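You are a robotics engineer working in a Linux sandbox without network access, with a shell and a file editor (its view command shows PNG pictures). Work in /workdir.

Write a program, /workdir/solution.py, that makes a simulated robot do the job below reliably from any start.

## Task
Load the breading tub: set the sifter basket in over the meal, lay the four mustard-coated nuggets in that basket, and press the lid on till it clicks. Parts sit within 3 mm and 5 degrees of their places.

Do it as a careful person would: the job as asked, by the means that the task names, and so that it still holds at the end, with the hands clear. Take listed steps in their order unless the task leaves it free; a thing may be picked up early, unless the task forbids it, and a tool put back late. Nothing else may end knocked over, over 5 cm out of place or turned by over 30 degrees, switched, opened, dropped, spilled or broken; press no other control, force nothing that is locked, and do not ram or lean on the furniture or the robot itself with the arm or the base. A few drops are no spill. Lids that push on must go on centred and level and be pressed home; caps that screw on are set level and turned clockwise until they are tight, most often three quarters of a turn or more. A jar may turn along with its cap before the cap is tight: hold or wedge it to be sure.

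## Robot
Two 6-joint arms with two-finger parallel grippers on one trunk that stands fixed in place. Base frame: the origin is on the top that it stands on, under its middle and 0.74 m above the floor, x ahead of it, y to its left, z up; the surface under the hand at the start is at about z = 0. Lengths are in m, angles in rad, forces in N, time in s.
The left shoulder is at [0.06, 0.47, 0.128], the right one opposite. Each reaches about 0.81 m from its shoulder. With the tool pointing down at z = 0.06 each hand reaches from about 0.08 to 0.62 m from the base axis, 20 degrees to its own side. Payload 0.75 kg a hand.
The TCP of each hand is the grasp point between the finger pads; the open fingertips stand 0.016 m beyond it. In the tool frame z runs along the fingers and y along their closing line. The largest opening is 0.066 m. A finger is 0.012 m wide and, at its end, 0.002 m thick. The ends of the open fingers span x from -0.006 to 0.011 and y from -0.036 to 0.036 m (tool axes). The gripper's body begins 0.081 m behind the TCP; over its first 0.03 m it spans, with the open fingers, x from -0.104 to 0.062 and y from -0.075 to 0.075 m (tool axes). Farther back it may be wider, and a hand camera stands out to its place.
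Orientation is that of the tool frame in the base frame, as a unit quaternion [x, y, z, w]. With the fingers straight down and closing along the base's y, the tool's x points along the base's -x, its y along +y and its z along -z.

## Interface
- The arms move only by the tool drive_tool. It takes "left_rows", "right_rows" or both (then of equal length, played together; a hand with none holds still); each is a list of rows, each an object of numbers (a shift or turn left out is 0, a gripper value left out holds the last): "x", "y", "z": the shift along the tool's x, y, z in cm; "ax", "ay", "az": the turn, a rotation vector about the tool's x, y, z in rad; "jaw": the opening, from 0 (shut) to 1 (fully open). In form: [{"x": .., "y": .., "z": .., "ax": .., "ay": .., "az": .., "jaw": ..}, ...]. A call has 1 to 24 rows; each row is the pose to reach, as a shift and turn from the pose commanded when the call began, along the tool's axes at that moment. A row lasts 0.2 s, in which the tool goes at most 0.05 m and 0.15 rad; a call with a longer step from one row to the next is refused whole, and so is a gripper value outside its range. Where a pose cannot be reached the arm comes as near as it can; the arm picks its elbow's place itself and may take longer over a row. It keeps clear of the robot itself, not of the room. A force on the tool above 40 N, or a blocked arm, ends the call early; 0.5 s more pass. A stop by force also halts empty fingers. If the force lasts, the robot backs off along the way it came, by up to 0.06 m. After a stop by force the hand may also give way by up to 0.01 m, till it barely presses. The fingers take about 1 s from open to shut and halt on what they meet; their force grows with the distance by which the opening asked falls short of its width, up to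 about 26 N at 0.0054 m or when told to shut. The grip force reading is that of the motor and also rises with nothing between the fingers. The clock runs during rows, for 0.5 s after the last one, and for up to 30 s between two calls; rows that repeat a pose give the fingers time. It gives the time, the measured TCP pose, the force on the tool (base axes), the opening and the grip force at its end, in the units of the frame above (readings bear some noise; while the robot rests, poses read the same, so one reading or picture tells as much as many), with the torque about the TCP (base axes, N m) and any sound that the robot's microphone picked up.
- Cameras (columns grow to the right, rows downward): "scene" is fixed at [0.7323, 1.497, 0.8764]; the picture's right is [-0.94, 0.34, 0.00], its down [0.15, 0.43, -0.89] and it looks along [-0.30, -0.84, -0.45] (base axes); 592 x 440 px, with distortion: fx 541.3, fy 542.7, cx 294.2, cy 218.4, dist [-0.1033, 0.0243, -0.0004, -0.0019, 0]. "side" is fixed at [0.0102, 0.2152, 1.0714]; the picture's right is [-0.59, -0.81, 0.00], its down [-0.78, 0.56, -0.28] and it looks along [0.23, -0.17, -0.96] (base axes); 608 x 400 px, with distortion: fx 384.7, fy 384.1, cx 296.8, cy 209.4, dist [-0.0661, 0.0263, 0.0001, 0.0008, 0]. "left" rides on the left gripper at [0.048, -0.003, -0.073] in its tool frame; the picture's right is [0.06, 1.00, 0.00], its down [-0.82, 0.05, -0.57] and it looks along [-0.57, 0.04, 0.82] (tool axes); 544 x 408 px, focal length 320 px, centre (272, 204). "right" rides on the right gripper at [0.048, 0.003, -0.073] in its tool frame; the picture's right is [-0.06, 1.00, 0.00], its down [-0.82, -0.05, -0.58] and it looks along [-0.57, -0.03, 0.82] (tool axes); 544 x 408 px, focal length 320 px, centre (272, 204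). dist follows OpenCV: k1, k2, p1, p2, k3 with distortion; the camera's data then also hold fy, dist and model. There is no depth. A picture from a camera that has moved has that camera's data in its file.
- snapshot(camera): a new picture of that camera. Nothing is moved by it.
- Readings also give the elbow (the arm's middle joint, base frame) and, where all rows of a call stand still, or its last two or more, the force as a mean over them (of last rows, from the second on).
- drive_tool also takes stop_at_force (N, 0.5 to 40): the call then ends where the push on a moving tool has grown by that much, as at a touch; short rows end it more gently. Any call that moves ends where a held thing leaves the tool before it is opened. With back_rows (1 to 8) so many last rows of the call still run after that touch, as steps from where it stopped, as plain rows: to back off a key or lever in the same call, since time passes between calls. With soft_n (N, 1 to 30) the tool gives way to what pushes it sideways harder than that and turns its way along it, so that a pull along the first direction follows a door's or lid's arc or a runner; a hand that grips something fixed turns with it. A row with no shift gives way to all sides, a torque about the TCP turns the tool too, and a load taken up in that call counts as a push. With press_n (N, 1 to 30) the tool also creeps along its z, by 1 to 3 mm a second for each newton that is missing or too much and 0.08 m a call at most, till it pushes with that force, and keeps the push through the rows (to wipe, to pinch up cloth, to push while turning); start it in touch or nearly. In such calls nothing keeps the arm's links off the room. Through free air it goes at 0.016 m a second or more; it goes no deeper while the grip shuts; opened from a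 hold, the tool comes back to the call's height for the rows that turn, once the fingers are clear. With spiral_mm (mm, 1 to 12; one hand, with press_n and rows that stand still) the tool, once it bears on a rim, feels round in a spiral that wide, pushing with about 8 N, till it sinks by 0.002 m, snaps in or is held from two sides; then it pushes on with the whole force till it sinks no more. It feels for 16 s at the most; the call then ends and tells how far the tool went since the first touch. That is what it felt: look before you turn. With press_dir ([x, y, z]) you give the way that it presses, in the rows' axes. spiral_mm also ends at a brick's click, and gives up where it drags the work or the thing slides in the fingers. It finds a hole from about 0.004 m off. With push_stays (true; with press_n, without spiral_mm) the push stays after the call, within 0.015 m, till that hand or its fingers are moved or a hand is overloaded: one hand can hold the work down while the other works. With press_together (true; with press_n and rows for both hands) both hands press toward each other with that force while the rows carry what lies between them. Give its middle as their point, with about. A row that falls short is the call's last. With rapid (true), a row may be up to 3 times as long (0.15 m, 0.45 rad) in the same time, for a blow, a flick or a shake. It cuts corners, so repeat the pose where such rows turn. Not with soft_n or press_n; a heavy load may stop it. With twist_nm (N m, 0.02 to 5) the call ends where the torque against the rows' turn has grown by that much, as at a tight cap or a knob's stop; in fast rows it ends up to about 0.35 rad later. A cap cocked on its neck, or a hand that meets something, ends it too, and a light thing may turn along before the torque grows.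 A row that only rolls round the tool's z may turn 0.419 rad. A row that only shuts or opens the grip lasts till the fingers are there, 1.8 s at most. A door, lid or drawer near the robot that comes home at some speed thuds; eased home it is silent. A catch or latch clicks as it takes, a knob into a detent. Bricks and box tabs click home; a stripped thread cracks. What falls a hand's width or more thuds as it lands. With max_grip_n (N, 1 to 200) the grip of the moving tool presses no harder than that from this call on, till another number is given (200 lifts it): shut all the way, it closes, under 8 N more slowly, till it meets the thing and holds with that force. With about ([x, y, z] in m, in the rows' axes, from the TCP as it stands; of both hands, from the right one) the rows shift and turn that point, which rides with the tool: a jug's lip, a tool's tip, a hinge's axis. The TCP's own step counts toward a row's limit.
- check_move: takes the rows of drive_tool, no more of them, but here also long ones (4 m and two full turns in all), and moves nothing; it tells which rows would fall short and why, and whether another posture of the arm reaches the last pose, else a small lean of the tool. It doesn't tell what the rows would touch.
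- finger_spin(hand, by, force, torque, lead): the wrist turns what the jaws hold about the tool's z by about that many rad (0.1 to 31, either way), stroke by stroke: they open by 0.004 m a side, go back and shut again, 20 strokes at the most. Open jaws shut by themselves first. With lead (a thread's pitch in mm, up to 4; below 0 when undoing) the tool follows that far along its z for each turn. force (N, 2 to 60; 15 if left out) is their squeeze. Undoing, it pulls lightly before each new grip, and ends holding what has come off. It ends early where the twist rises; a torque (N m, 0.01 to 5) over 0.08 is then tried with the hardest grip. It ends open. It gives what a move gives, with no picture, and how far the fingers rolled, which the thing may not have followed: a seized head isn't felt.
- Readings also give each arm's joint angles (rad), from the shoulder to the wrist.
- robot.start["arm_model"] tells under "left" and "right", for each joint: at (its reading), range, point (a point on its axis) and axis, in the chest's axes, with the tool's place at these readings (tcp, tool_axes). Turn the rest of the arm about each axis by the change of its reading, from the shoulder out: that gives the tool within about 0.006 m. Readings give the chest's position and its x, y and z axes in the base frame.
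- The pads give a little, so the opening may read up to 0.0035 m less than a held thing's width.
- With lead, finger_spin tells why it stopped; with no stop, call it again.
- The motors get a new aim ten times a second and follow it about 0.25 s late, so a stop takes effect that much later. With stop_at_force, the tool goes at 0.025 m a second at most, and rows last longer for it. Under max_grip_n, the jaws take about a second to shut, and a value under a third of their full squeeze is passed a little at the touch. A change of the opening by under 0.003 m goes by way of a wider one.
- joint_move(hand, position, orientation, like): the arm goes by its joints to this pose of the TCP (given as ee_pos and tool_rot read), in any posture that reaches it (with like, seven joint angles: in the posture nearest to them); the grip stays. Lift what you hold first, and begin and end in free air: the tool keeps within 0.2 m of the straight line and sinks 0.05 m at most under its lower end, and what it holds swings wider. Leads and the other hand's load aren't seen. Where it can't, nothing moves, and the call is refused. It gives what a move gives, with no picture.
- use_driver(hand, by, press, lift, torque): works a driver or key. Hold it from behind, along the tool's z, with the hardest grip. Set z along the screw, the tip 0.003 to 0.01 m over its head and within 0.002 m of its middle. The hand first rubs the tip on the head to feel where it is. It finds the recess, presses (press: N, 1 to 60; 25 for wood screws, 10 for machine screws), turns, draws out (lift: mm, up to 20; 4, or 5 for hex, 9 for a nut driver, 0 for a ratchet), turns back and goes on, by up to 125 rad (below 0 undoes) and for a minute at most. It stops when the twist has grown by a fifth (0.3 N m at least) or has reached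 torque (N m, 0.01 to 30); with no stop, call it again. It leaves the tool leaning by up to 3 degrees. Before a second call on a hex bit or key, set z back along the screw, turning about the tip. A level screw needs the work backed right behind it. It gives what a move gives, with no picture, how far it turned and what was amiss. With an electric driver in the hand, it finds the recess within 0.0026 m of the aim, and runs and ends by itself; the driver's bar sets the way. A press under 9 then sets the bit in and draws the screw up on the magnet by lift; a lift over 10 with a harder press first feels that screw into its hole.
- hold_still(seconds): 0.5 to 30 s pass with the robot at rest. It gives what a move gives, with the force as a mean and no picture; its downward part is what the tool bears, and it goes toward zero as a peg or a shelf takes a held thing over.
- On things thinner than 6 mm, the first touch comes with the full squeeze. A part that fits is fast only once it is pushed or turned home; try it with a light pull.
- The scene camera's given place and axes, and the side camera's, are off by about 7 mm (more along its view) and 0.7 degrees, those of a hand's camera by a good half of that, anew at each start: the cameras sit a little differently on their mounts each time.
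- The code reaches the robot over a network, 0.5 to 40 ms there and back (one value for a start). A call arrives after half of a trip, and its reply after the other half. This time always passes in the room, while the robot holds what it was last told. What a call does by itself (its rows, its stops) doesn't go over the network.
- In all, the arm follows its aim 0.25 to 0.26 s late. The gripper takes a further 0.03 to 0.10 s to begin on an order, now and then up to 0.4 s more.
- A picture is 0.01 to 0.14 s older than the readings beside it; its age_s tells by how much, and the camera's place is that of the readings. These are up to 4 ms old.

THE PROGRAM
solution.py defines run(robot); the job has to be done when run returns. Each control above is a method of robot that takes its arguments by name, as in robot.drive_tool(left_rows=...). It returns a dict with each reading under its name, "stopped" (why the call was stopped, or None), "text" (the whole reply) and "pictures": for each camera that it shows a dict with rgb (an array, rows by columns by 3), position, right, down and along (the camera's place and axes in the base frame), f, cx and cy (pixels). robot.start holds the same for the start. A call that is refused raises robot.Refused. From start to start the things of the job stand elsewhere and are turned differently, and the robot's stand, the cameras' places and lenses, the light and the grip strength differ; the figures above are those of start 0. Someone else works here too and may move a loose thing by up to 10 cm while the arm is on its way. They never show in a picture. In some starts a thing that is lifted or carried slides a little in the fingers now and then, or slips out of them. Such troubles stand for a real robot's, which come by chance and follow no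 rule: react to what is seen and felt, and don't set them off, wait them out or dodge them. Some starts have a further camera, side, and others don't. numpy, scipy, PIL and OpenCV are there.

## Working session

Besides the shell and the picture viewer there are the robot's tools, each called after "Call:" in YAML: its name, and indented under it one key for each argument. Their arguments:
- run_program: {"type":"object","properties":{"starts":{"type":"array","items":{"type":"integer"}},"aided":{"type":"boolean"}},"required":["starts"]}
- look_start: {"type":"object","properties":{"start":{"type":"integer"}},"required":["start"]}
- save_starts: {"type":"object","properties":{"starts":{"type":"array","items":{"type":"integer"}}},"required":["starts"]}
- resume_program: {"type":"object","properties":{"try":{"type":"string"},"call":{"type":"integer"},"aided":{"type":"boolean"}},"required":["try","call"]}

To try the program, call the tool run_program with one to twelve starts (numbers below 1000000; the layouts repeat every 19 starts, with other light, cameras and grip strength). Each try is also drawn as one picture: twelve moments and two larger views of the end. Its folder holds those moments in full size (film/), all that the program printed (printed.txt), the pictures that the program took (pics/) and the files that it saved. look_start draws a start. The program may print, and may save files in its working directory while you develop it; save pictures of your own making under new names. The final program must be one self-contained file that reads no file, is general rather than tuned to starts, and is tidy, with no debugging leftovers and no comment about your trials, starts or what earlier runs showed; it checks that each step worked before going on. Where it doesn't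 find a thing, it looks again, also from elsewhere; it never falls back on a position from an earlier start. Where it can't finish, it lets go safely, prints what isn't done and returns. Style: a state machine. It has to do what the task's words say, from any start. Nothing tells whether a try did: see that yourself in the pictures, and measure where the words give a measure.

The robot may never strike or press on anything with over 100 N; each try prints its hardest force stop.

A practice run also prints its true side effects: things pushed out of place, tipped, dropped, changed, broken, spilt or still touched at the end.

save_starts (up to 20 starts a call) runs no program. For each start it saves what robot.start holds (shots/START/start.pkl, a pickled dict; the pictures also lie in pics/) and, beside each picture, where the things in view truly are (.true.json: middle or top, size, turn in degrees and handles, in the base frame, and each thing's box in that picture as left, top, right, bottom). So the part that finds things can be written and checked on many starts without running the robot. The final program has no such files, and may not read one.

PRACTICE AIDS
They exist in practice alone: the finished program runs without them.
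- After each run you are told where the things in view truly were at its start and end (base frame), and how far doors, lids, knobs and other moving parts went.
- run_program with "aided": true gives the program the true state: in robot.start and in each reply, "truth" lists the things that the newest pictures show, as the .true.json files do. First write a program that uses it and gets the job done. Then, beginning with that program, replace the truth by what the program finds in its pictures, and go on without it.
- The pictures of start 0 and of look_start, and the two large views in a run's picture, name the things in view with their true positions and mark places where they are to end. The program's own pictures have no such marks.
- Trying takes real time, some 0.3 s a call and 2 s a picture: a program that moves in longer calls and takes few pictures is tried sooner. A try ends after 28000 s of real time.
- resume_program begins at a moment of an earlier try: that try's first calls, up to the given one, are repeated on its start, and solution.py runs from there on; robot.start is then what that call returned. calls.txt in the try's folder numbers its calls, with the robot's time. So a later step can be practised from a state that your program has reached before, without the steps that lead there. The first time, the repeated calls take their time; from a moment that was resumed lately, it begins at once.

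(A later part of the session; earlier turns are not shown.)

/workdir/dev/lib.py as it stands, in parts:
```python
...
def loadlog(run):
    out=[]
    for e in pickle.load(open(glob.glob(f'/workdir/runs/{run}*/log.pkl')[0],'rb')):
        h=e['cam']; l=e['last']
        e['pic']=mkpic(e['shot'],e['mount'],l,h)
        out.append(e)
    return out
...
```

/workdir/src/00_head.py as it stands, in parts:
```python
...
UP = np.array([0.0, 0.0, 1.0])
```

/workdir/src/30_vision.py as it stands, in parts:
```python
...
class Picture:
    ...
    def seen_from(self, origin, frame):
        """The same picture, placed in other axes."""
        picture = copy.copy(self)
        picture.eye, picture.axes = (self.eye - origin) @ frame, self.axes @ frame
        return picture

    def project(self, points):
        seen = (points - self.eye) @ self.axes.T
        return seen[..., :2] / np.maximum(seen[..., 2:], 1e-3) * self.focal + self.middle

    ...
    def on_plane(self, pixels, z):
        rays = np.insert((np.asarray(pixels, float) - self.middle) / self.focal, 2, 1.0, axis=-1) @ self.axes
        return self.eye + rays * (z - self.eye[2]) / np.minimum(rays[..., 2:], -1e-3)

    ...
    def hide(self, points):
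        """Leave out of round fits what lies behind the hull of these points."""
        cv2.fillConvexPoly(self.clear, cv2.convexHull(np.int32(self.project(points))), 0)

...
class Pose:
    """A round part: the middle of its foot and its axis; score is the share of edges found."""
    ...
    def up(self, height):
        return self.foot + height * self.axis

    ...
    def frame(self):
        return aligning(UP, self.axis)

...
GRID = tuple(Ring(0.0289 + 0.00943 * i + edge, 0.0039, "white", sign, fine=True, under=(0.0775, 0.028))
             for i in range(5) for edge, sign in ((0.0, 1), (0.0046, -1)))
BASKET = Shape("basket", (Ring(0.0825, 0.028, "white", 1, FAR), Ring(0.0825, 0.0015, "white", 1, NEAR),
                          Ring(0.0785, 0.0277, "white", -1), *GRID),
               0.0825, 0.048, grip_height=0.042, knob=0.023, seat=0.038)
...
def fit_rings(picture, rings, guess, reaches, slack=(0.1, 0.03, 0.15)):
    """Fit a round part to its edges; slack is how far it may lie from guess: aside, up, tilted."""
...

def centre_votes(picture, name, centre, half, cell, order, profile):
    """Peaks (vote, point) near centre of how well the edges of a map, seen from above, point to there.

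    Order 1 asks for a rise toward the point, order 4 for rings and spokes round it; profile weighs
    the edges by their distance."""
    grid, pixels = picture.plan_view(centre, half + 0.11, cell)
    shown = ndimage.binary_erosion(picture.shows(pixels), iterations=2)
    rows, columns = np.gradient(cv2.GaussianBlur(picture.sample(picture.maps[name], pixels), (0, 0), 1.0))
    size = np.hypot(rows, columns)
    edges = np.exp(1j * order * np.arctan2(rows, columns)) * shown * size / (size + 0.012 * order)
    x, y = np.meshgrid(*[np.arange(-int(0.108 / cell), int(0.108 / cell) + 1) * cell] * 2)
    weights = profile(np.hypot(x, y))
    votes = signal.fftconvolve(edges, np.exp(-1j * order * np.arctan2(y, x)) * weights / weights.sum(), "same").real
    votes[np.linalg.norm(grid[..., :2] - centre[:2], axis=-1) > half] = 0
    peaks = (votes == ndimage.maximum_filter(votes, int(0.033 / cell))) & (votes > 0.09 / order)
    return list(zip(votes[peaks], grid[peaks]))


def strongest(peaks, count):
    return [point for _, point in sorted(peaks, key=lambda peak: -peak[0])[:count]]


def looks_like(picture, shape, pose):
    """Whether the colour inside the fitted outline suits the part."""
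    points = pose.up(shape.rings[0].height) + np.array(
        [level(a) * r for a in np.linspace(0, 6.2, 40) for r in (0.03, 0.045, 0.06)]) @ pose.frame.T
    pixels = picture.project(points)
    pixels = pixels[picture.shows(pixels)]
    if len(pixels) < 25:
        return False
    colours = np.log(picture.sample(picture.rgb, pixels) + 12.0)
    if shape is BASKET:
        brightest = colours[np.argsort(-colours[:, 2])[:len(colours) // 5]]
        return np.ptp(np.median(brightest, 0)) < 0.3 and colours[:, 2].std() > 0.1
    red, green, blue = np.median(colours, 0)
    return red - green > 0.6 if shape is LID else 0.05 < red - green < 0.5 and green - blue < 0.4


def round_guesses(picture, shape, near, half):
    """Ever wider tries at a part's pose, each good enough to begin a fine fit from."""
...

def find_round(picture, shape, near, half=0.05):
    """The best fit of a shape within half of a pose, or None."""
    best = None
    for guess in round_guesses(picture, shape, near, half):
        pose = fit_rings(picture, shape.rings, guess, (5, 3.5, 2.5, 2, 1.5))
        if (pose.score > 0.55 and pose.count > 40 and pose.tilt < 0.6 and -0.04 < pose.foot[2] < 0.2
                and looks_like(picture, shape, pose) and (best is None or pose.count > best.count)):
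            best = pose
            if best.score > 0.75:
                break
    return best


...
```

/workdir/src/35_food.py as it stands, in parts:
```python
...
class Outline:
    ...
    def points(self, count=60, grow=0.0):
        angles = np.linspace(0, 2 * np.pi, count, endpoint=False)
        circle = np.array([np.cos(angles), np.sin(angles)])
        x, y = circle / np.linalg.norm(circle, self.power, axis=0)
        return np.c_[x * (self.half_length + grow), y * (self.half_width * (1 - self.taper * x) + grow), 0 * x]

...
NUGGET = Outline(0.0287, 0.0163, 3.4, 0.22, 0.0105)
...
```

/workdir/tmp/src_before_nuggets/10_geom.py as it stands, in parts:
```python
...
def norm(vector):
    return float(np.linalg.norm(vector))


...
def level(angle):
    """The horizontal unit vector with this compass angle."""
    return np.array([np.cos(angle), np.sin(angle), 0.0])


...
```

View /workdir/tmp/a.png

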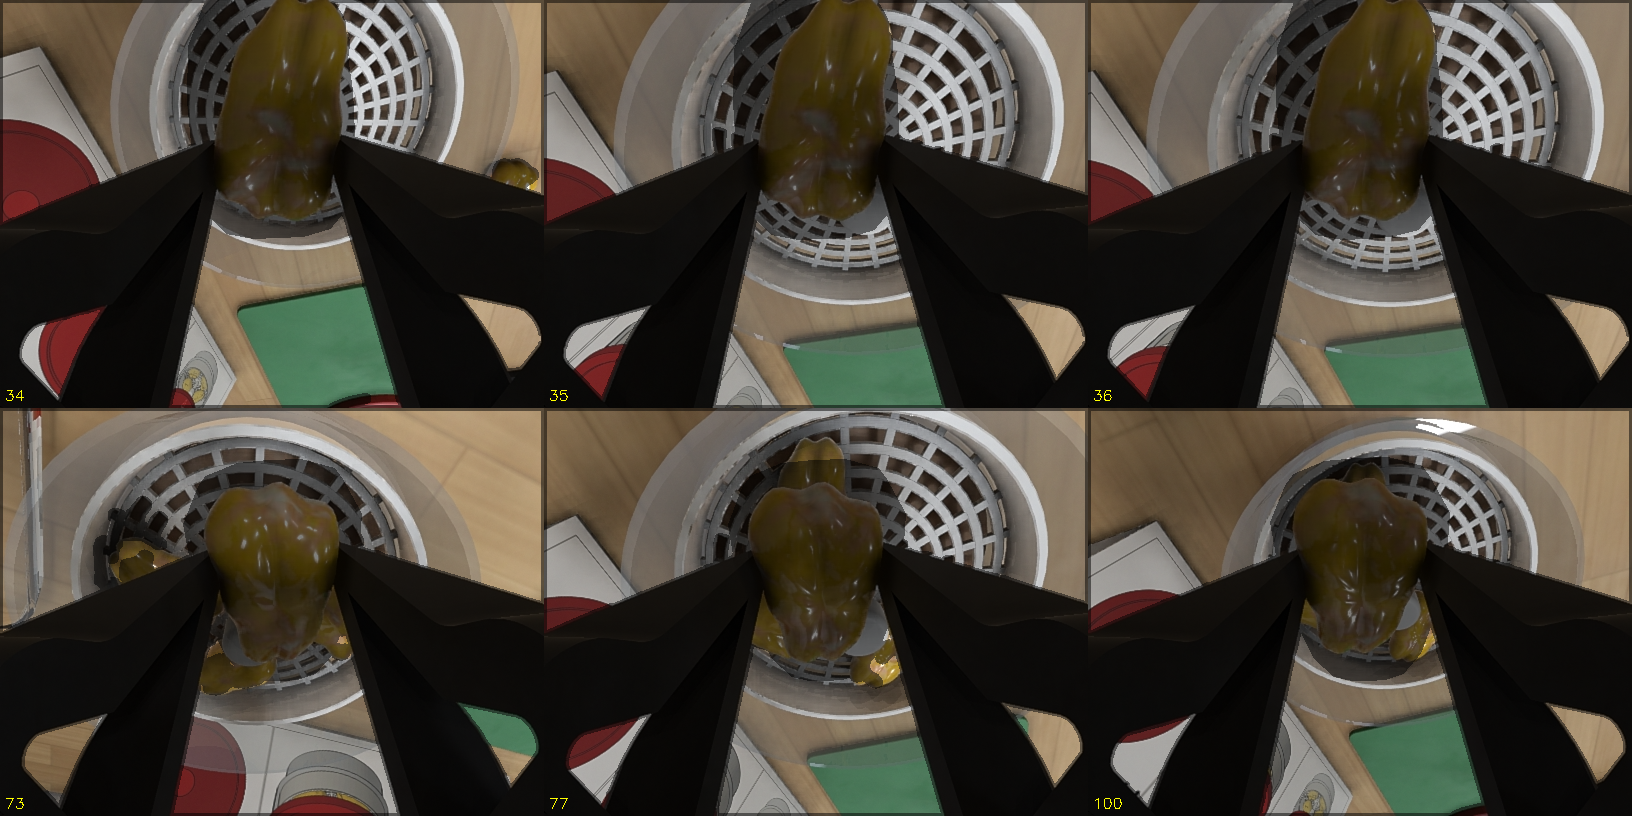

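```bash
cd /workdir; cat > dev/r2.py <<'E'
exec(open('/workdir/dev/lib.py').read())
import sys
L=loadlog('012'); grow=float(sys.argv[1])
for i,e in enumerate(L):
    if not e['tag'].startswith('lay_nugget lay'): continue
    pic=e['pic']; last=Pose(**e['parts']['basket']); arm,mid,ax=e['load']
    if not L[i-1]['tag'].startswith('lay_nugget lay'):
        if L[i-1]['tag'].startswith('take_n'): mid0,ax0=mid,ax
        continue
    if 81<i<100: continue
    own=pic.seen_from(pic.tcp+pic.frame@mid0,pic.frame@ax0)
    own.hide(np.r_[NUGGET.points(20,grow-.002)+0.006*UP,NUGGET.points(20,grow)-0.002*UP])
    fits=[fit_rings(pic,BASKET.rings,g,(5,3.5,2.5,2,1.5)) for g in round_guesses(pic,BASKET,last,0.05)]
    good=[(k,p) for k,p in enumerate(fits) if norm(p.foot-[.314,-.076,.036])<0.008 and p.tilt<.06]; bad=[(k,p) for k,p in enumerate(fits) if not any(k==j for j,_ in good)]
    f=lambda l: ['k%d %s s%.2f n%d %s'%(k,p.foot*1e3,p.score,p.count,looks_like(pic,BASKET,p)) for k,p in sorted(l,key=lambda t:-t[1].count*t[1].score)[:1]]
    print(i,len(good),f(good),f(bad))
E
python dev/r2.py 0.001 & python dev/r2.py -0.003 > tmp/o2; wait; echo; cat tmp/o2
```

```text
34 5 ['k0 [310.9 -77.6  34.1] s0.84 n207 True'] ['k31 [322.6 -43.1  47.7] s0.37 n89 True']
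35 3 ['k10 [308.9 -77.8  34.6] s0.70 n206 True'] ['k1 [301.3 -83.3  39.5] s0.37 n105 True']
36 5 ['k0 [308.8 -77.3  34.8] s0.72 n212 True'] ['k17 [306.6 -75.   33.3] s0.60 n179 True']
42 7 ['k12 [316.1 -75.4  35.5] s0.80 n184 True'] ['k14 [331.4 -80.9  25.1] s0.36 n91 True']
43 4 ['k1 [314.2 -75.5  35.8] s0.79 n156 True'] ['k7 [320.3 -78.2   6.8] s0.32 n73 True']
44 4 ['k1 [314.1 -75.5  35.7] s0.77 n146 True'] ['k9 [323.6 -78.5   1.3] s0.31 n68 True']
53 4 ['k10 [314.5 -79.9  33.3] s0.78 n145 True'] ['k5 [313.1 -89.1  22.8] s0.42 n86 True']
54 3 ['k0 [312.2 -79.5  33.7] s0.70 n116 True'] ['k16 [304.5 -93.    9.9] s0.35 n59 True']
55 3 ['k0 [311.7 -79.7  33.8] s0.65 n103 True'] ['k12 [313.8 -89.3  19.1] s0.30 n52 True']
72 7 ['k0 [317.2 -72.   37.2] s0.74 n186 False'] ['k9 [327.  -68.1  -3.5] s0.47 n114 False']
73 3 ['k0 [315.3 -71.3  37.1] s0.68 n171 True'] ['k28 [309.1 -83.3  17.1] s0.29 n74 False']
76 4 ['k24 [314.2 -76.   35.4] s0.80 n203 False'] ['k32 [337.  -72.4  60.9] s0.35 n77 True']
77 3 ['k0 [313.2 -75.7  35.4] s0.68 n183 True'] ['k11 [330.  -43.3  55.5] s0.33 n87 True']
80 3 ['k23 [316.  -71.8  36.6] s0.83 n189 False'] ['k32 [342.1 -87.5  55.7] s0.51 n74 True']
81 3 ['k10 [315.7 -71.4  36.8] s0.63 n160 True'] ['k20 [325.  -70.1  67.4] s0.32 n82 True']
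100 3 ['k21 [316.8 -82.2  38.9] s0.47 n117 False'] ['k32 [322.  -61.2  22.3] s0.54 n89 False']
103 3 ['k26 [316.5 -71.8  37.5] s0.79 n185 False'] ['k7 [313.7 -59.6   9. ] s0.31 n69 False']
104 3 ['k0 [315.5 -71.2  37.1] s0.67 n178 True'] ['k7 [317.4 -78.1  11.5] s0.29 n78 True']
105 3 ['k0 [315.5 -71.8  36.3] s0.64 n169 True'] ['k9 [321.5 -66.1  -1.6] s0.34 n83 False']

34 7 ['k0 [310.9 -77.7  34.1] s0.83 n229 True'] ['k3 [308.7 -76.9  29.3] s0.39 n105 True']
35 6 ['k11 [308.9 -77.8  34.7] s0.66 n217 True'] ['k14 [303.3 -82.   43.5] s0.34 n100 True']
36 5 ['k0 [308.8 -77.4  34.8] s0.69 n225 True'] ['k16 [306.7 -75.   33.3] s0.56 n187 True']
42 7 ['k12 [316.1 -75.4  35.4] s0.79 n186 True'] ['k17 [331.2 -81.   25.5] s0.34 n90 True']
43 4 ['k0 [314.2 -75.5  35.8] s0.77 n162 True'] ['k7 [320.2 -78.4   7.7] s0.29 n68 True']
44 5 ['k0 [314.1 -75.5  35.7] s0.75 n151 True'] ['k9 [323.6 -78.4   1. ] s0.28 n65 True']
53 4 ['k10 [314.5 -79.9  33.4] s0.78 n158 True'] ['k5 [311.  -87.7  26.2] s0.44 n96 True']
54 3 ['k20 [312.1 -79.4  33.7] s0.69 n123 True'] ['k12 [317.2 -91.   19.4] s0.30 n60 True']
55 3 ['k19 [311.7 -79.7  33.8] s0.66 n115 True'] ['k11 [309.  -82.5  43.7] s0.31 n51 True']
72 5 ['k0 [317.2 -72.   37.2] s0.72 n213 True'] ['k9 [327.2 -68.   -3.4] s0.42 n127 True']
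73 3 ['k10 [315.3 -71.3  37.1] s0.62 n181 True'] ['k7 [316.4 -74.5   6. ] s0.29 n79 True']
76 3 ['k22 [314.2 -76.   35.3] s0.77 n229 True'] ['k7 [307.  -71.5  16.7] s0.37 n108 True']
77 3 ['k19 [313.2 -75.7  35.3] s0.64 n194 True'] ['k26 [330.8 -79.9  40.4] s0.33 n97 True']
80 2 ['k21 [316.  -71.8  36.6] s0.77 n216 True'] ['k27 [357.  -88.7  49.6] s0.41 n80 True']
81 3 ['k0 [315.7 -71.4  36.8] s0.59 n173 True'] ['k15 [361.1 -76.9  56.6] s0.29 n87 True']
100 3 ['k20 [316.8 -82.1  39. ] s0.42 n126 True'] ['k32 [330.9 -73.9  36. ] s0.40 n95 True']
103 2 ['k21 [316.5 -71.8  37.5] s0.75 n215 True'] ['k23 [311.6 -82.7  51.2] s0.35 n105 True']
104 3 ['k0 [315.5 -71.2  37.1] s0.63 n193 True'] ['k7 [317.5 -78.   11.4] s0.30 n91 True']
105 3 ['k0 [315.5 -71.8  36.3] s0.61 n184 True'] ['k2 [296.8 -66.7  42.7] s0.27 n86 True']
```

```bash
cd /workdir; cat > dev/r3.py <<'E'
exec(open('/workdir/dev/lib.py').read())
import sys
L=loadlog('012'); rng=np.random.default_rng(int(sys.argv[1])); ok=n=bad=0; T=0
for i,e in enumerate(L):
    if not e['tag'].startswith('lay_nugget lay'): continue
    pic=e['pic']; arm,mid,ax=e['load']
    if not L[i-1]['tag'].startswith('lay_nugget lay'):
        if L[i-1]['tag'].startswith('take_n'): mid0,ax0=mid,ax
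        continue
    if i not in (34,42,53,72,76,80,88,100,103): continue
    own=pic.seen_from(pic.tcp+pic.frame@mid0,pic.frame@ax0)
    own.hide(np.r_[NUGGET.points(20,-.004)+0.006*UP,NUGGET.points(20,-.002)-0.002*UP])
    res=[]
    for k in range(4):
        g=Pose(np.array([.314,-.076,.036])+level(rng.uniform(0,7))*rng.uniform(.008,.028)+UP*rng.uniform(-.008,.008))
        t=time.time(); p=find_round(pic,BASKET,g,0.05); T+=time.time()-t; n+=1
        good=p and norm(p.foot-[.314,-.076,.036])<0.007; ok+=bool(good); bad+=bool(p and not good)
        res.append(p and '%s %.2f'%(p.foot*1e3,p.score))
    print(i,res)
print(ok,bad,n,T/n)
E
python dev/r3.py 0 & python dev/r3.py 1 > tmp/o2; wait; cat tmp/o2
```

```text
34 ['[310.9 -77.7  34.1] 0.84', '[310.9 -77.7  34.1] 0.84', '[310.9 -77.7  34.1] 0.84', '[310.9 -77.7  34.1] 0.84']
42 ['[316.1 -75.4  35.5] 0.78', '[316.1 -75.4  35.5] 0.79', '[316.1 -75.4  35.5] 0.78', '[316.1 -75.4  35.5] 0.78']
53 ['[314.5 -79.9  33.4] 0.78', '[314.5 -79.9  33.4] 0.78', '[314.5 -79.9  33.4] 0.78', '[314.5 -79.9  33.4] 0.78']
72 ['[317.2 -72.   37.2] 0.73', '[317.2 -72.   37.2] 0.73', '[317.2 -72.   37.2] 0.73', None]
76 ['[314.2 -76.   35.3] 0.78', '[314.2 -76.   35.3] 0.78', '[314.2 -76.   35.3] 0.78', '[314.2 -76.   35.3] 0.78']
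80 ['[316.  -71.8  36.6] 0.79', '[316.  -71.8  36.6] 0.79', None, '[316.  -71.8  36.6] 0.79']
88 ['[313.7 -75.9  34.8] 0.75', '[313.7 -75.9  34.8] 0.75', None, None]
100 ['[313.8 -76.1  34.6] 0.77', '[313.8 -76.1  34.6] 0.77', None, None]
103 [None, None, None, None]
26 0 36 2.362002366118961
34 ['[310.9 -77.7  34.1] 0.85', '[310.9 -77.7  34.1] 0.84', '[310.9 -77.7  34.1] 0.84', '[310.9 -77.7  34.1] 0.84']
42 ['[316.1 -75.4  35.5] 0.79', '[316.1 -75.4  35.5] 0.78', '[316.1 -75.4  35.5] 0.78', '[316.1 -75.4  35.5] 0.79']
53 ['[314.5 -79.9  33.4] 0.78', '[314.5 -79.9  33.4] 0.78', '[314.5 -79.9  33.4] 0.78', '[314.5 -79.9  33.4] 0.78']
72 [None, '[317.2 -72.   37.2] 0.73', '[317.2 -72.   37.2] 0.73', '[317.2 -72.   37.2] 0.73']
76 ['[314.2 -76.   35.3] 0.78', '[314.2 -76.   35.3] 0.78', '[314.2 -76.   35.3] 0.78', '[314.2 -76.   35.3] 0.78']
80 ['[316.  -71.8  36.6] 0.79', '[316.  -71.8  36.6] 0.79', '[316.  -71.8  36.6] 0.79', None]
88 ['[313.7 -75.9  34.8] 0.75', '[313.7 -75.9  34.8] 0.75', '[313.7 -75.9  34.8] 0.75', None]
100 [None, None, None, None]
103 [None, None, None, None]
25 0 36 2.326202279991574
```

```bash
cd /workdir; cat > dev/r4.py <<'E'
exec(open('/workdir/dev/lib.py').read())
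import sys
mode=sys.argv[1]
def round_guesses(picture, shape, near, half):
    yield near
    peaks=[]
    if mode=='2':
        for rise in (0.0, 0.008, -0.008, 0.016,-0.016):
            peaks += centre_votes(picture, "white", near.up(.028 + rise), half + 0.02, 0.0015, 2, lambda r: np.exp(-((r - .0805) / 0.004) ** 2))
    else:
        for rise in (0.0, 0.005, -0.005, 0.01,-0.01,0.015,-0.015):
            peaks += centre_votes(picture, "white", near.up(.028 + rise), half + 0.02, 0.0012, 1, lambda r: np.exp(-((r - .083) / 0.002) ** 2)*1.0001-np.exp(-((r - .078) / 0.002) ** 2))
    for point in strongest(peaks, 4):
        yield Pose(point-.028*UP,near.axis)
import inspect
src=open('/workdir/src/30_vision.py').read(); a=src.index('def centre_votes'); exec(src[a:src.index('def strongest')].replace('weights / weights.sum()','weights / np.abs(weights).sum()').replace('0.09 / order','0.03/order'))
s=open('/workdir/dev/r3.py').read().split('\n',2)[2].replace('int(sys.argv[1])','1'); exec(s)
E
python dev/r4.py 1 & python dev/r4.py 2 > tmp/o2; wait; cat tmp/o2
```

```text
34 ['[310.9 -77.7  34.1] 0.84', '[310.9 -77.7  34.1] 0.84', '[310.9 -77.7  34.1] 0.83', '[310.9 -77.7  34.1] 0.84']
42 ['[316.1 -75.4  35.5] 0.79', '[316.1 -75.4  35.5] 0.79', '[316.1 -75.4  35.5] 0.78', '[316.1 -75.4  35.5] 0.79']
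53 ['[314.5 -79.9  33.4] 0.78', '[314.5 -79.9  33.4] 0.78', '[314.5 -79.9  33.4] 0.78', '[314.5 -79.9  33.4] 0.78']
72 ['[317.2 -72.   37.2] 0.73', '[317.2 -72.   37.2] 0.73', '[317.2 -72.   37.2] 0.73', '[317.2 -72.   37.2] 0.73']
76 ['[314.2 -76.   35.3] 0.78', '[314.2 -76.   35.3] 0.78', '[314.2 -76.   35.3] 0.78', '[314.2 -76.   35.3] 0.78']
80 ['[316.  -71.8  36.6] 0.79', '[316.  -71.8  36.6] 0.79', '[316.  -71.8  36.6] 0.79', '[316.  -71.8  36.6] 0.79']
88 ['[313.7 -75.9  34.8] 0.76', '[313.7 -75.9  34.8] 0.76', '[313.7 -75.9  34.8] 0.76', '[313.7 -75.9  34.8] 0.76']
100 ['[313.8 -76.1  34.6] 0.77', '[313.8 -76.1  34.6] 0.77', '[313.8 -76.1  34.6] 0.77', '[313.8 -76.1  34.6] 0.77']
103 [None, None, None, None]
32 0 36 0.9399028751585219
34 ['[310.9 -77.7  34.1] 0.84', '[310.9 -77.7  34.1] 0.84', '[310.9 -77.7  34.1] 0.84', '[310.9 -77.7  34.1] 0.84']
42 [None, None, None, None]
53 [None, None, '[314.5 -79.9  33.4] 0.78', None]
72 ['[317.2 -72.   37.2] 0.73', '[317.2 -72.   37.2] 0.73', '[317.2 -72.   37.2] 0.73', '[317.2 -72.   37.2] 0.73']
76 ['[314.2 -76.   35.3] 0.78', '[314.2 -76.   35.3] 0.78', '[314.2 -76.   35.3] 0.78', '[314.2 -76.   35.3] 0.78']
80 ['[316.  -71.8  36.6] 0.79', '[316.  -71.8  36.6] 0.79', '[316.  -71.8  36.6] 0.79', '[316.  -71.8  36.6] 0.79']
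88 ['[313.7 -75.9  34.8] 0.76', '[313.7 -75.9  34.8] 0.76', '[313.7 -75.9  34.8] 0.76', '[313.7 -75.9  34.8] 0.76']
100 ['[313.8 -76.1  34.6] 0.77', '[313.8 -76.1  34.6] 0.77', '[313.8 -76.1  34.6] 0.77', '[313.8 -76.1  34.6] 0.77']
103 [None, None, None, None]
25 0 36 0.5857835014661154
```

```bash
cd /workdir; cp -r src src_old; python - <<'E'
def sub(path, old, new):
    s=open(path).read(); assert s.count(old)==1, (path, old, s.count(old)); open(path,'w').write(s.replace(old,new))
V='src/30_vision.py'
s=open(V).read()
a=s.index('def round_guesses'); b=s.index('def find_round')
s=s[:a]+'''def bell(radius, width):
    return lambda r: np.exp(-((r - radius) / width) ** 2)


def basket_guesses(picture, near, half):
    """Poses of the basket that its grid points to, then its white rim, each at several heights."""
    floor, rim = GRID[0].height, BASKET.rings[0].height
    peaks = centre_votes(picture, "white", near.up(floor), half, 0.001, 4, lambda r: 1.0 * (abs(r - 0.045) < 0.025))
    for point, rise in itertools.product(strongest(peaks, 2), (0, 9, -9, 18, -18, 28, -28, 40, -40)):
        yield Pose(picture.on_plane(picture.project(point), point[2] + rise / 1000) - floor * UP, near.axis)
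    peaks = []
    for rise in np.arange(-3, 4) * 0.005:
        peaks += centre_votes(picture, "white", near.up(rim + rise), half, 0.0014, 1,
                              lambda r: 3 * (bell(0.083, 0.002)(r) - bell(0.078, 0.002)(r)))
    for point in strongest(peaks, 4):
        yield Pose(point - rim * UP, near.axis)


def disc_guesses(picture, shape, near, half):
    """Rough fits of a part that shows as a disc of its own colour."""
    ring, peaks = shape.rings[0], []
    for rise in (0.0, 0.014, -0.014, 0.028):
        peaks += centre_votes(picture, ring.map, near.up(ring.height + rise), half, 0.003, 1, bell(ring.radius, 0.005))
    for point in [near.up(ring.height)] + strongest(peaks, 6):
        guess = Pose(point - ring.height * UP, near.axis)
        for reaches in ((8, 6), (20, 14, 10)):
            pose = fit_rings(picture, shape.rings, guess, reaches, (0.1, 0.015, 0.03))
            yield fit_rings(picture, shape.rings, pose, (7, 5), (0.1, 0.03, 0.05))


'''+s[b:]
open(V,'w').write(s)
sub(V,'''    for guess in round_guesses(picture, shape, near, half):
''','''    guesses = (basket_guesses(picture, near, half + 0.02) if shape is BASKET
               else disc_guesses(picture, shape, near, half + 0.02))
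    for guess in itertools.chain([near], guesses):
''')
sub(V,"lambda r: 3 * (bell(0.083, 0.002)(r) - bell(0.078, 0.002)(r)))","lambda r: bell(0.083, 0.002)(r) - bell(0.078, 0.002)(r))")
sub(V,'''    weights = profile(np.hypot(x, y))
    votes = signal.fftconvolve(edges, np.exp(-1j * order * np.arctan2(y, x)) * weights / weights.sum(), "same").real
''','''    kernel = profile(np.hypot(x, y)) * np.exp(-1j * order * np.arctan2(y, x))
    votes = signal.fftconvolve(edges, kernel / np.abs(kernel).sum(), "same").real
''')
sub(V,'(votes > 0.09 / order)','(votes > 0.06 / order)')
sub(V,'for r in (0.03, 0.045, 0.06)])','for r in (0.03, 0.045, 0.055, 0.065)])')
sub(V,'if len(pixels) < 25:','if len(pixels) < 20:')
sub(V,'''            if best.score > 0.75:''','''            if best.score > 0.75 or best.score > 0.62 and best.count > 140:''')
E
python dev/r3.py 0 & python dev/r3.py 1 > tmp/o2; wait; cat tmp/o2
```

```text
34 ['[310.9 -77.7  34.1] 0.84', '[310.9 -77.7  34.1] 0.84', '[310.9 -77.7  34.1] 0.84', '[310.9 -77.7  34.1] 0.84']
42 ['[316.1 -75.4  35.5] 0.78', '[316.1 -75.4  35.5] 0.78', '[316.1 -75.4  35.5] 0.78', '[316.1 -75.4  35.5] 0.78']
53 ['[314.5 -79.9  33.4] 0.78', '[314.5 -79.9  33.4] 0.78', '[314.5 -79.9  33.4] 0.78', '[314.5 -79.9  33.4] 0.78']
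72 ['[317.2 -72.   37.2] 0.73', '[317.2 -72.   37.2] 0.73', '[317.2 -72.   37.2] 0.73', '[317.2 -72.   37.2] 0.73']
76 ['[314.2 -76.   35.3] 0.78', '[314.2 -76.   35.3] 0.78', '[314.2 -76.   35.3] 0.78', '[314.2 -76.   35.3] 0.78']
80 ['[316.  -71.8  36.6] 0.79', '[316.  -71.8  36.6] 0.79', '[316.  -71.8  36.6] 0.79', '[316.  -71.8  36.6] 0.79']
88 ['[313.7 -75.9  34.8] 0.76', '[313.7 -75.9  34.8] 0.76', '[313.7 -75.9  34.8] 0.76', '[313.7 -75.9  34.8] 0.76']
100 ['[313.8 -76.1  34.6] 0.77', '[313.8 -76.1  34.6] 0.77', '[313.8 -76.1  34.6] 0.77', '[313.8 -76.1  34.6] 0.77']
103 ['[316.5 -71.8  37.5] 0.76', '[316.5 -71.8  37.5] 0.76', '[316.5 -71.8  37.5] 0.76', '[316.5 -71.8  37.5] 0.76']
36 0 36 2.2840643988715277
34 ['[310.9 -77.7  34.1] 0.85', '[310.9 -77.7  34.1] 0.84', '[310.9 -77.7  34.1] 0.84', '[310.9 -77.7  34.1] 0.84']
42 ['[316.1 -75.4  35.5] 0.79', '[316.1 -75.4  35.5] 0.78', '[316.1 -75.4  35.5] 0.79', '[316.1 -75.4  35.5] 0.79']
53 ['[314.5 -79.9  33.4] 0.78', '[314.5 -79.9  33.4] 0.78', '[314.5 -79.9  33.4] 0.78', '[314.5 -79.9  33.4] 0.78']
72 ['[317.2 -72.   37.2] 0.73', '[317.2 -72.   37.2] 0.73', '[317.2 -72.   37.2] 0.73', '[317.2 -72.   37.2] 0.73']
76 ['[314.2 -76.   35.3] 0.78', '[314.2 -76.   35.3] 0.78', '[314.2 -76.   35.3] 0.78', '[314.2 -76.   35.3] 0.78']
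80 ['[316.  -71.8  36.6] 0.79', '[316.  -71.8  36.6] 0.79', '[316.  -71.8  36.6] 0.79', '[316.  -71.8  36.6] 0.79']
88 ['[313.7 -75.9  34.8] 0.76', '[313.7 -75.9  34.8] 0.76', '[313.7 -75.9  34.8] 0.76', '[313.7 -75.9  34.8] 0.76']
100 ['[313.8 -76.1  34.6] 0.77', '[313.8 -76.1  34.6] 0.77', '[313.8 -76.1  34.6] 0.77', '[313.8 -76.1  34.6] 0.77']
103 ['[316.5 -71.8  37.5] 0.76', '[316.5 -71.8  37.5] 0.76', '[316.5 -71.8  37.5] 0.76', '[316.5 -71.8  37.5] 0.76']
36 0 36 2.4334813952445984
```

```bash
cd /workdir; sed -i 's/            if best.score > 0.75 or best.score > 0.62 and best.count > 140:/            if best.score > 0.72:/' src/30_vision.py; sed -n 1,119p runs/012*/printed.txt | cut -c1-190
```

```text
GET_READY t=0 cpu 2
ASSESS t=7 cpu 2
   [2] tub [313.7 -72.6   0.6] 0.85 []
ASSESS t=11 cpu 3
   [3] tub [314.8 -76.   -1.5] 0.99 []
TAKE_BASKET t=13 cpu 3
   [4] take_round basket [243.9 178.3   6.4] tilt 2.0 s0.98 n583
   [5] take_round basket [243.3 181.1  11.9] tilt 2.4 s0.88 n395
   [6] take_round basket [244.5 182.9  10.9] tilt 2.4 s0.77 n357
   [6] lower left short 0.0 miss [ 0.  -0.   0.2] [1.4 0.5 2.7]
   [6] grip left 20.9 25.9
SET_BASKET t=34 cpu 4
   [7] tub [315.1 -77.    5.9] 0.73 []
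   [8] basket seen [  8.   14.2 118.6] tilt 2.0 s0.88 true [  8.  11. 117.] 2
   [9] basket seen [  5.3  -3.8 105. ] tilt 0.7 s0.91 true [  5.  -5. 106.] 1
   [10] basket seen [ -1.8   1.6 101.5] tilt 0.9 s0.90 true [ -2.   0. 102.] 1
   [11] basket seen [  0.4  -1.4 108.5] tilt 0.2 s0.90 true [  0.  -3. 110.] 0
   [12] basket seen [-0.5 -1.7 70.6] tilt 0.3 s0.85 true [-1. -3. 72.] 0
   [13] basket seen [-1.2 -1.3 54. ] tilt 0.3 s0.90 true [-2. -3. 56.] 0
   [14] basket seen [ 0.4 -0.9 46.8] tilt 0.2 s0.89 true [ 0. -3. 49.] 0
   [15] basket seen [ 0.4 -0.8 40.9] tilt 0.1 s0.89 true [ 0. -3. 43.] 0
   [16] basket seen [ 0.6 -0.8 40. ] tilt 0.2 s0.90 true [ 0. -2. 42.] 0
ASSESS t=69 cpu 9
   [17] tub [312.4 -76.6  -2.5] 0.94 ['basket'] [-1.1 -1.7 -2. ] tilt 0.1 true [-1. -2. 38.] 0 laid []
TAKE_BASKET t=76 cpu 10
   [18] take_round basket [313.8 -79.2  36.4] tilt 3.0 s0.90 n441
   [19] take_round basket [311.3 -79.2  36. ] tilt 2.8 s0.80 n372
   [19] lower right short 0.0 miss [1.1 0.5 1. ] [0.6 0.7 2.5]
   [19] grip right 21.5 26.2
SET_BASKET t=90 cpu 10
   [20] bring_to_tub basket [306.1 -96.8  46.7] tilt 2.5 s0.95 n502
   [21] basket seen [-1.3 -4.1 36.4] tilt 0.3 s0.95 true [-1. -4. 38.] 0
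   [22] basket seen [ 0.9  1.6 54.9] tilt 0.1 s0.94 true [ 1.  2. 56.] 0
   [23] basket seen [-0.1 -0.5 47. ] tilt 0.1 s0.94 true [ 0.  0. 48.] 0
   [24] basket seen [-0.1 -0.2 41. ] tilt 0.3 s0.94 true [ 0.  0. 42.] 0
   [25] basket seen [ 0.3  1.9 39.3] tilt 0.4 s0.93 true [ 1.  2. 40.] 0
   [26] basket seen [-1.6  1.1 37.7] tilt 0.4 s0.94 true [-1.  1. 39.] 0
   [27] basket seen [-0.4  0.5 38.3] tilt 0.4 s0.96 true [ 0.  1. 39.] 0
ASSESS t=108 cpu 13
   [28] tub [312.1 -76.4  -2.3] 0.91 ['basket'] [ 0.2  0.9 -2. ] tilt 0.1 true [ 1.  0. 38.] 0 laid []
TAKE_NUGGET t=114 cpu 14
   [29] nuggets_outside ['[ 239.  -293.5] 150 s1.47', '[ 309.5 -259. ] 105 s1.09']
   [29] dish [ 309.5 -304. ] 4 s0.72
   [30] nuggets_outside ['[ 241.  -286.5] 145 s1.48', '[ 313.  -250.5] 110 s1.24']
   [30] dish [ 313. -297.] 4 s0.83
   [30] grasp right [ 251.7 -293.3   25.5] head -24 lean [-0.  0.] open 56 clear 9.3 cost 1.8
   [31] take_nugget ['[ 241.  -289.5] 145 s1.38']
   [32] take_nugget ['[ 238.  -289.5] 145 s1.22']
   [32] lower right short 0.0 miss [1.6 0.2 0.4] [1.6 0.  2.6]
   [32] grip right 34.4 10.2
LAY_NUGGET t=145 cpu 21
   [33] check_held_nugget ['[-1. -2.] 155 s0.77']
   [33] place [ 12.1 -29.9  25.8] head 85 lean [-0.  0.] open 45 clear 7.3 cost 0.6
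   [34] check_held_nugget ['[-1.  0.] -165 s0.93']
   [34] lay_nugget basket [310.9 -77.7  34.1] tilt 2.2 s0.70 n243
   [34] place [ 13.3 -31.9  25.8] head 85 lean [-0.  0.] open 45 clear 4.6 cost 2.2
   [35] check_held_nugget ['[0. 1.] -5 s0.89']
   [35] lay_nugget basket [308.9 -77.8  34.7] tilt 2.2 s0.61 n228
   [35] place [ 12.3 -31.7  25.8] head 85 lean [-0.  0.] open 45 clear 5.0 cost 1.8
   [36] check_held_nugget ['[1. 0.] 5 s0.92']
   [36] lay_nugget basket [308.8 -77.4  34.8] tilt 2.2 s0.63 n231
   [36] place [ 12.6 -30.7  25.8] head 85 lean [-0.  0.] open 45 clear 4.6 cost 2.2
   [36] lower right short 0.0 miss [ 0.1  0.6 -0.2] [2.5 1.1 6.3]
ASSESS t=179 cpu 34
   [37] tub [313.1 -75.7  -2.4] 0.98 ['basket'] [ 0.1  0.8 -2. ] tilt 0.0 true [ 1.  0. 38.] 0 laid ['44@-78 s0.94']
TAKE_NUGGET t=181 cpu 35
   [38] nuggets_outside ['[ 312.5 -258. ] 105 s1.27']
   [38] dish [ 314.  -304.5] 5 s0.70
   [38] grasp right [ 313.1 -260.1   26.6] head 105 lean [-2.5  9.4] open 66 clear 23.1 cost 0.5
   [39] take_nugget ['[ 312.5 -262. ] 105 s1.10']
   [40] take_nugget ['[ 309.5 -261. ] 105 s1.04']
   [40] lower right short 0.0 miss [-0.   0.3  0.4] [0.4 0.  2.4]
   [40] grip right 33.8 12.8
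LAY_NUGGET t=207 cpu 39
   [41] check_held_nugget ['[-1.  0.] 0 s0.96']
   [41] place [-9.3 44.5 29. ] head 60 lean [1.9 3.4] open 45 clear 5.4 cost 1.6
   [42] check_held_nugget ['[ 0. -1.] -5 s0.94']
   [42] lay_nugget basket [316.1 -75.4  35.5] tilt 2.7 s0.76 n190
   [42] place [-9.9 43.5 29. ] head 60 lean [1.9 3.4] open 44 clear 5.6 cost 1.5
   [43] check_held_nugget ['[-1.  1.] 5 s0.94']
   [43] lay_nugget basket [314.2 -75.5  35.8] tilt 2.6 s0.69 n166
   [43] place [-8.5 43.8 28.9] head 60 lean [1.9 3.4] open 44 clear 6.0 cost 1.2
   [44] check_held_nugget ['[0. 0.] -5 s0.96']
   [44] lay_nugget basket [314.1 -75.5  35.7] tilt 2.5 s0.69 n160
   [44] place [-8.5 43.8 28.9] head 60 lean [2.  3.4] open 44 clear 6.0 cost 1.2
   [44] lower right short 0.0 miss [-0.8 -0.8 -0.6] [-0.8 -1.7  1.9]
ASSESS t=232 cpu 47
   [45] tub [314.  -75.7  -1.2] 0.95 ['basket'] [ 0.2  1.  -2. ] tilt 0.0 true [ 0.  0. 38.] 0 laid ['44@102 s1.08', '44@-78 s0.94']
TAKE_NUGGET t=234 cpu 48
   [46] nuggets_outside []
   [46] dish [ 309.5 -304. ] 4 s0.67
   [47] nuggets_outside ['[310.5 -12. ] 45 s1.04', '[ 330.  -115.5] -120 s0.79']
   [47] dish [336.   13.5] 5 s0.36
   [48] nuggets_outside ['[ 316.5 -100.5] 75 s0.93', '[154.5  22.5] 60 s0.69']
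   [48] dish [549. -27.] 3 s0.22
   [49] nuggets_outside ['[146.5  22.5] 75 s1.83']
   [49] dish None
   [49] grasp right [145.9  22.3  20.5] head 86 lean [-0.  0.] open 66 clear 8.4 cost 0.7
   [50] take_nugget ['[153.5  40.5] 80 s1.20']
   [51] take_nugget ['[152.5  38.5] 80 s1.15']
   [51] lower right short 0.0 miss [-0.5 -0.2  0.4] [0.  0.8 2.3]
   [51] grip right 33.6 12.8
LAY_NUGGET t=286 cpu 60
   [52] check_held_nugget ['[ 1. -3.] -5 s0.97']
   [52] place [43.8 11.7 27.7] head -25 lean [3.7 5.8] open 45 clear 6.3 cost 1.5
   [53] check_held_nugget ['[-2.  1.] -5 s0.93']
   [53] lay_nugget basket [314.5 -79.9  33.4] tilt 2.5 s0.76 n158
   [53] place [44.2 10.5 26.2] head -25 lean [-0.  0.] open 44 clear 5.7 cost 1.6
   [54] check_held_nugget ['[1. 1.] 5 s0.92']
   [54] lay_nugget basket [312.1 -79.5  33.7] tilt 2.2 s0.66 n129
   [54] place [44.3 10.6 26.2] head -25 lean [-0.  0.] open 44 clear 5.7 cost 1.6
   [55] check_held_nugget ['[-1.  0.] -5 s0.92']
   [55] lay_nugget basket [311.7 -79.7  33.8] tilt 1.8 s0.61 n116
   [55] place [45.2 10.1 26.2] head -25 lean [-0.  0.] open 44 clear 5.7 cost 1.6
   [55] lower right short 0.0 miss [0.4 0.4 5. ] [ 1.9  3.7 13. ]
ASSESS t=316 cpu 69
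   [56] tub [317.6 -74.   -2.3] 0.98 ['basket'] [ 0.1  0.9 -2. ] tilt 0.1 true [ 0.  1. 38.] 0 laid ['47@7 s1.15', '44@103 s1.09', '44@-77 s0.94']
TAKE_NUGGET t=321 cpu 70
   [57] nuggets_outside []
```

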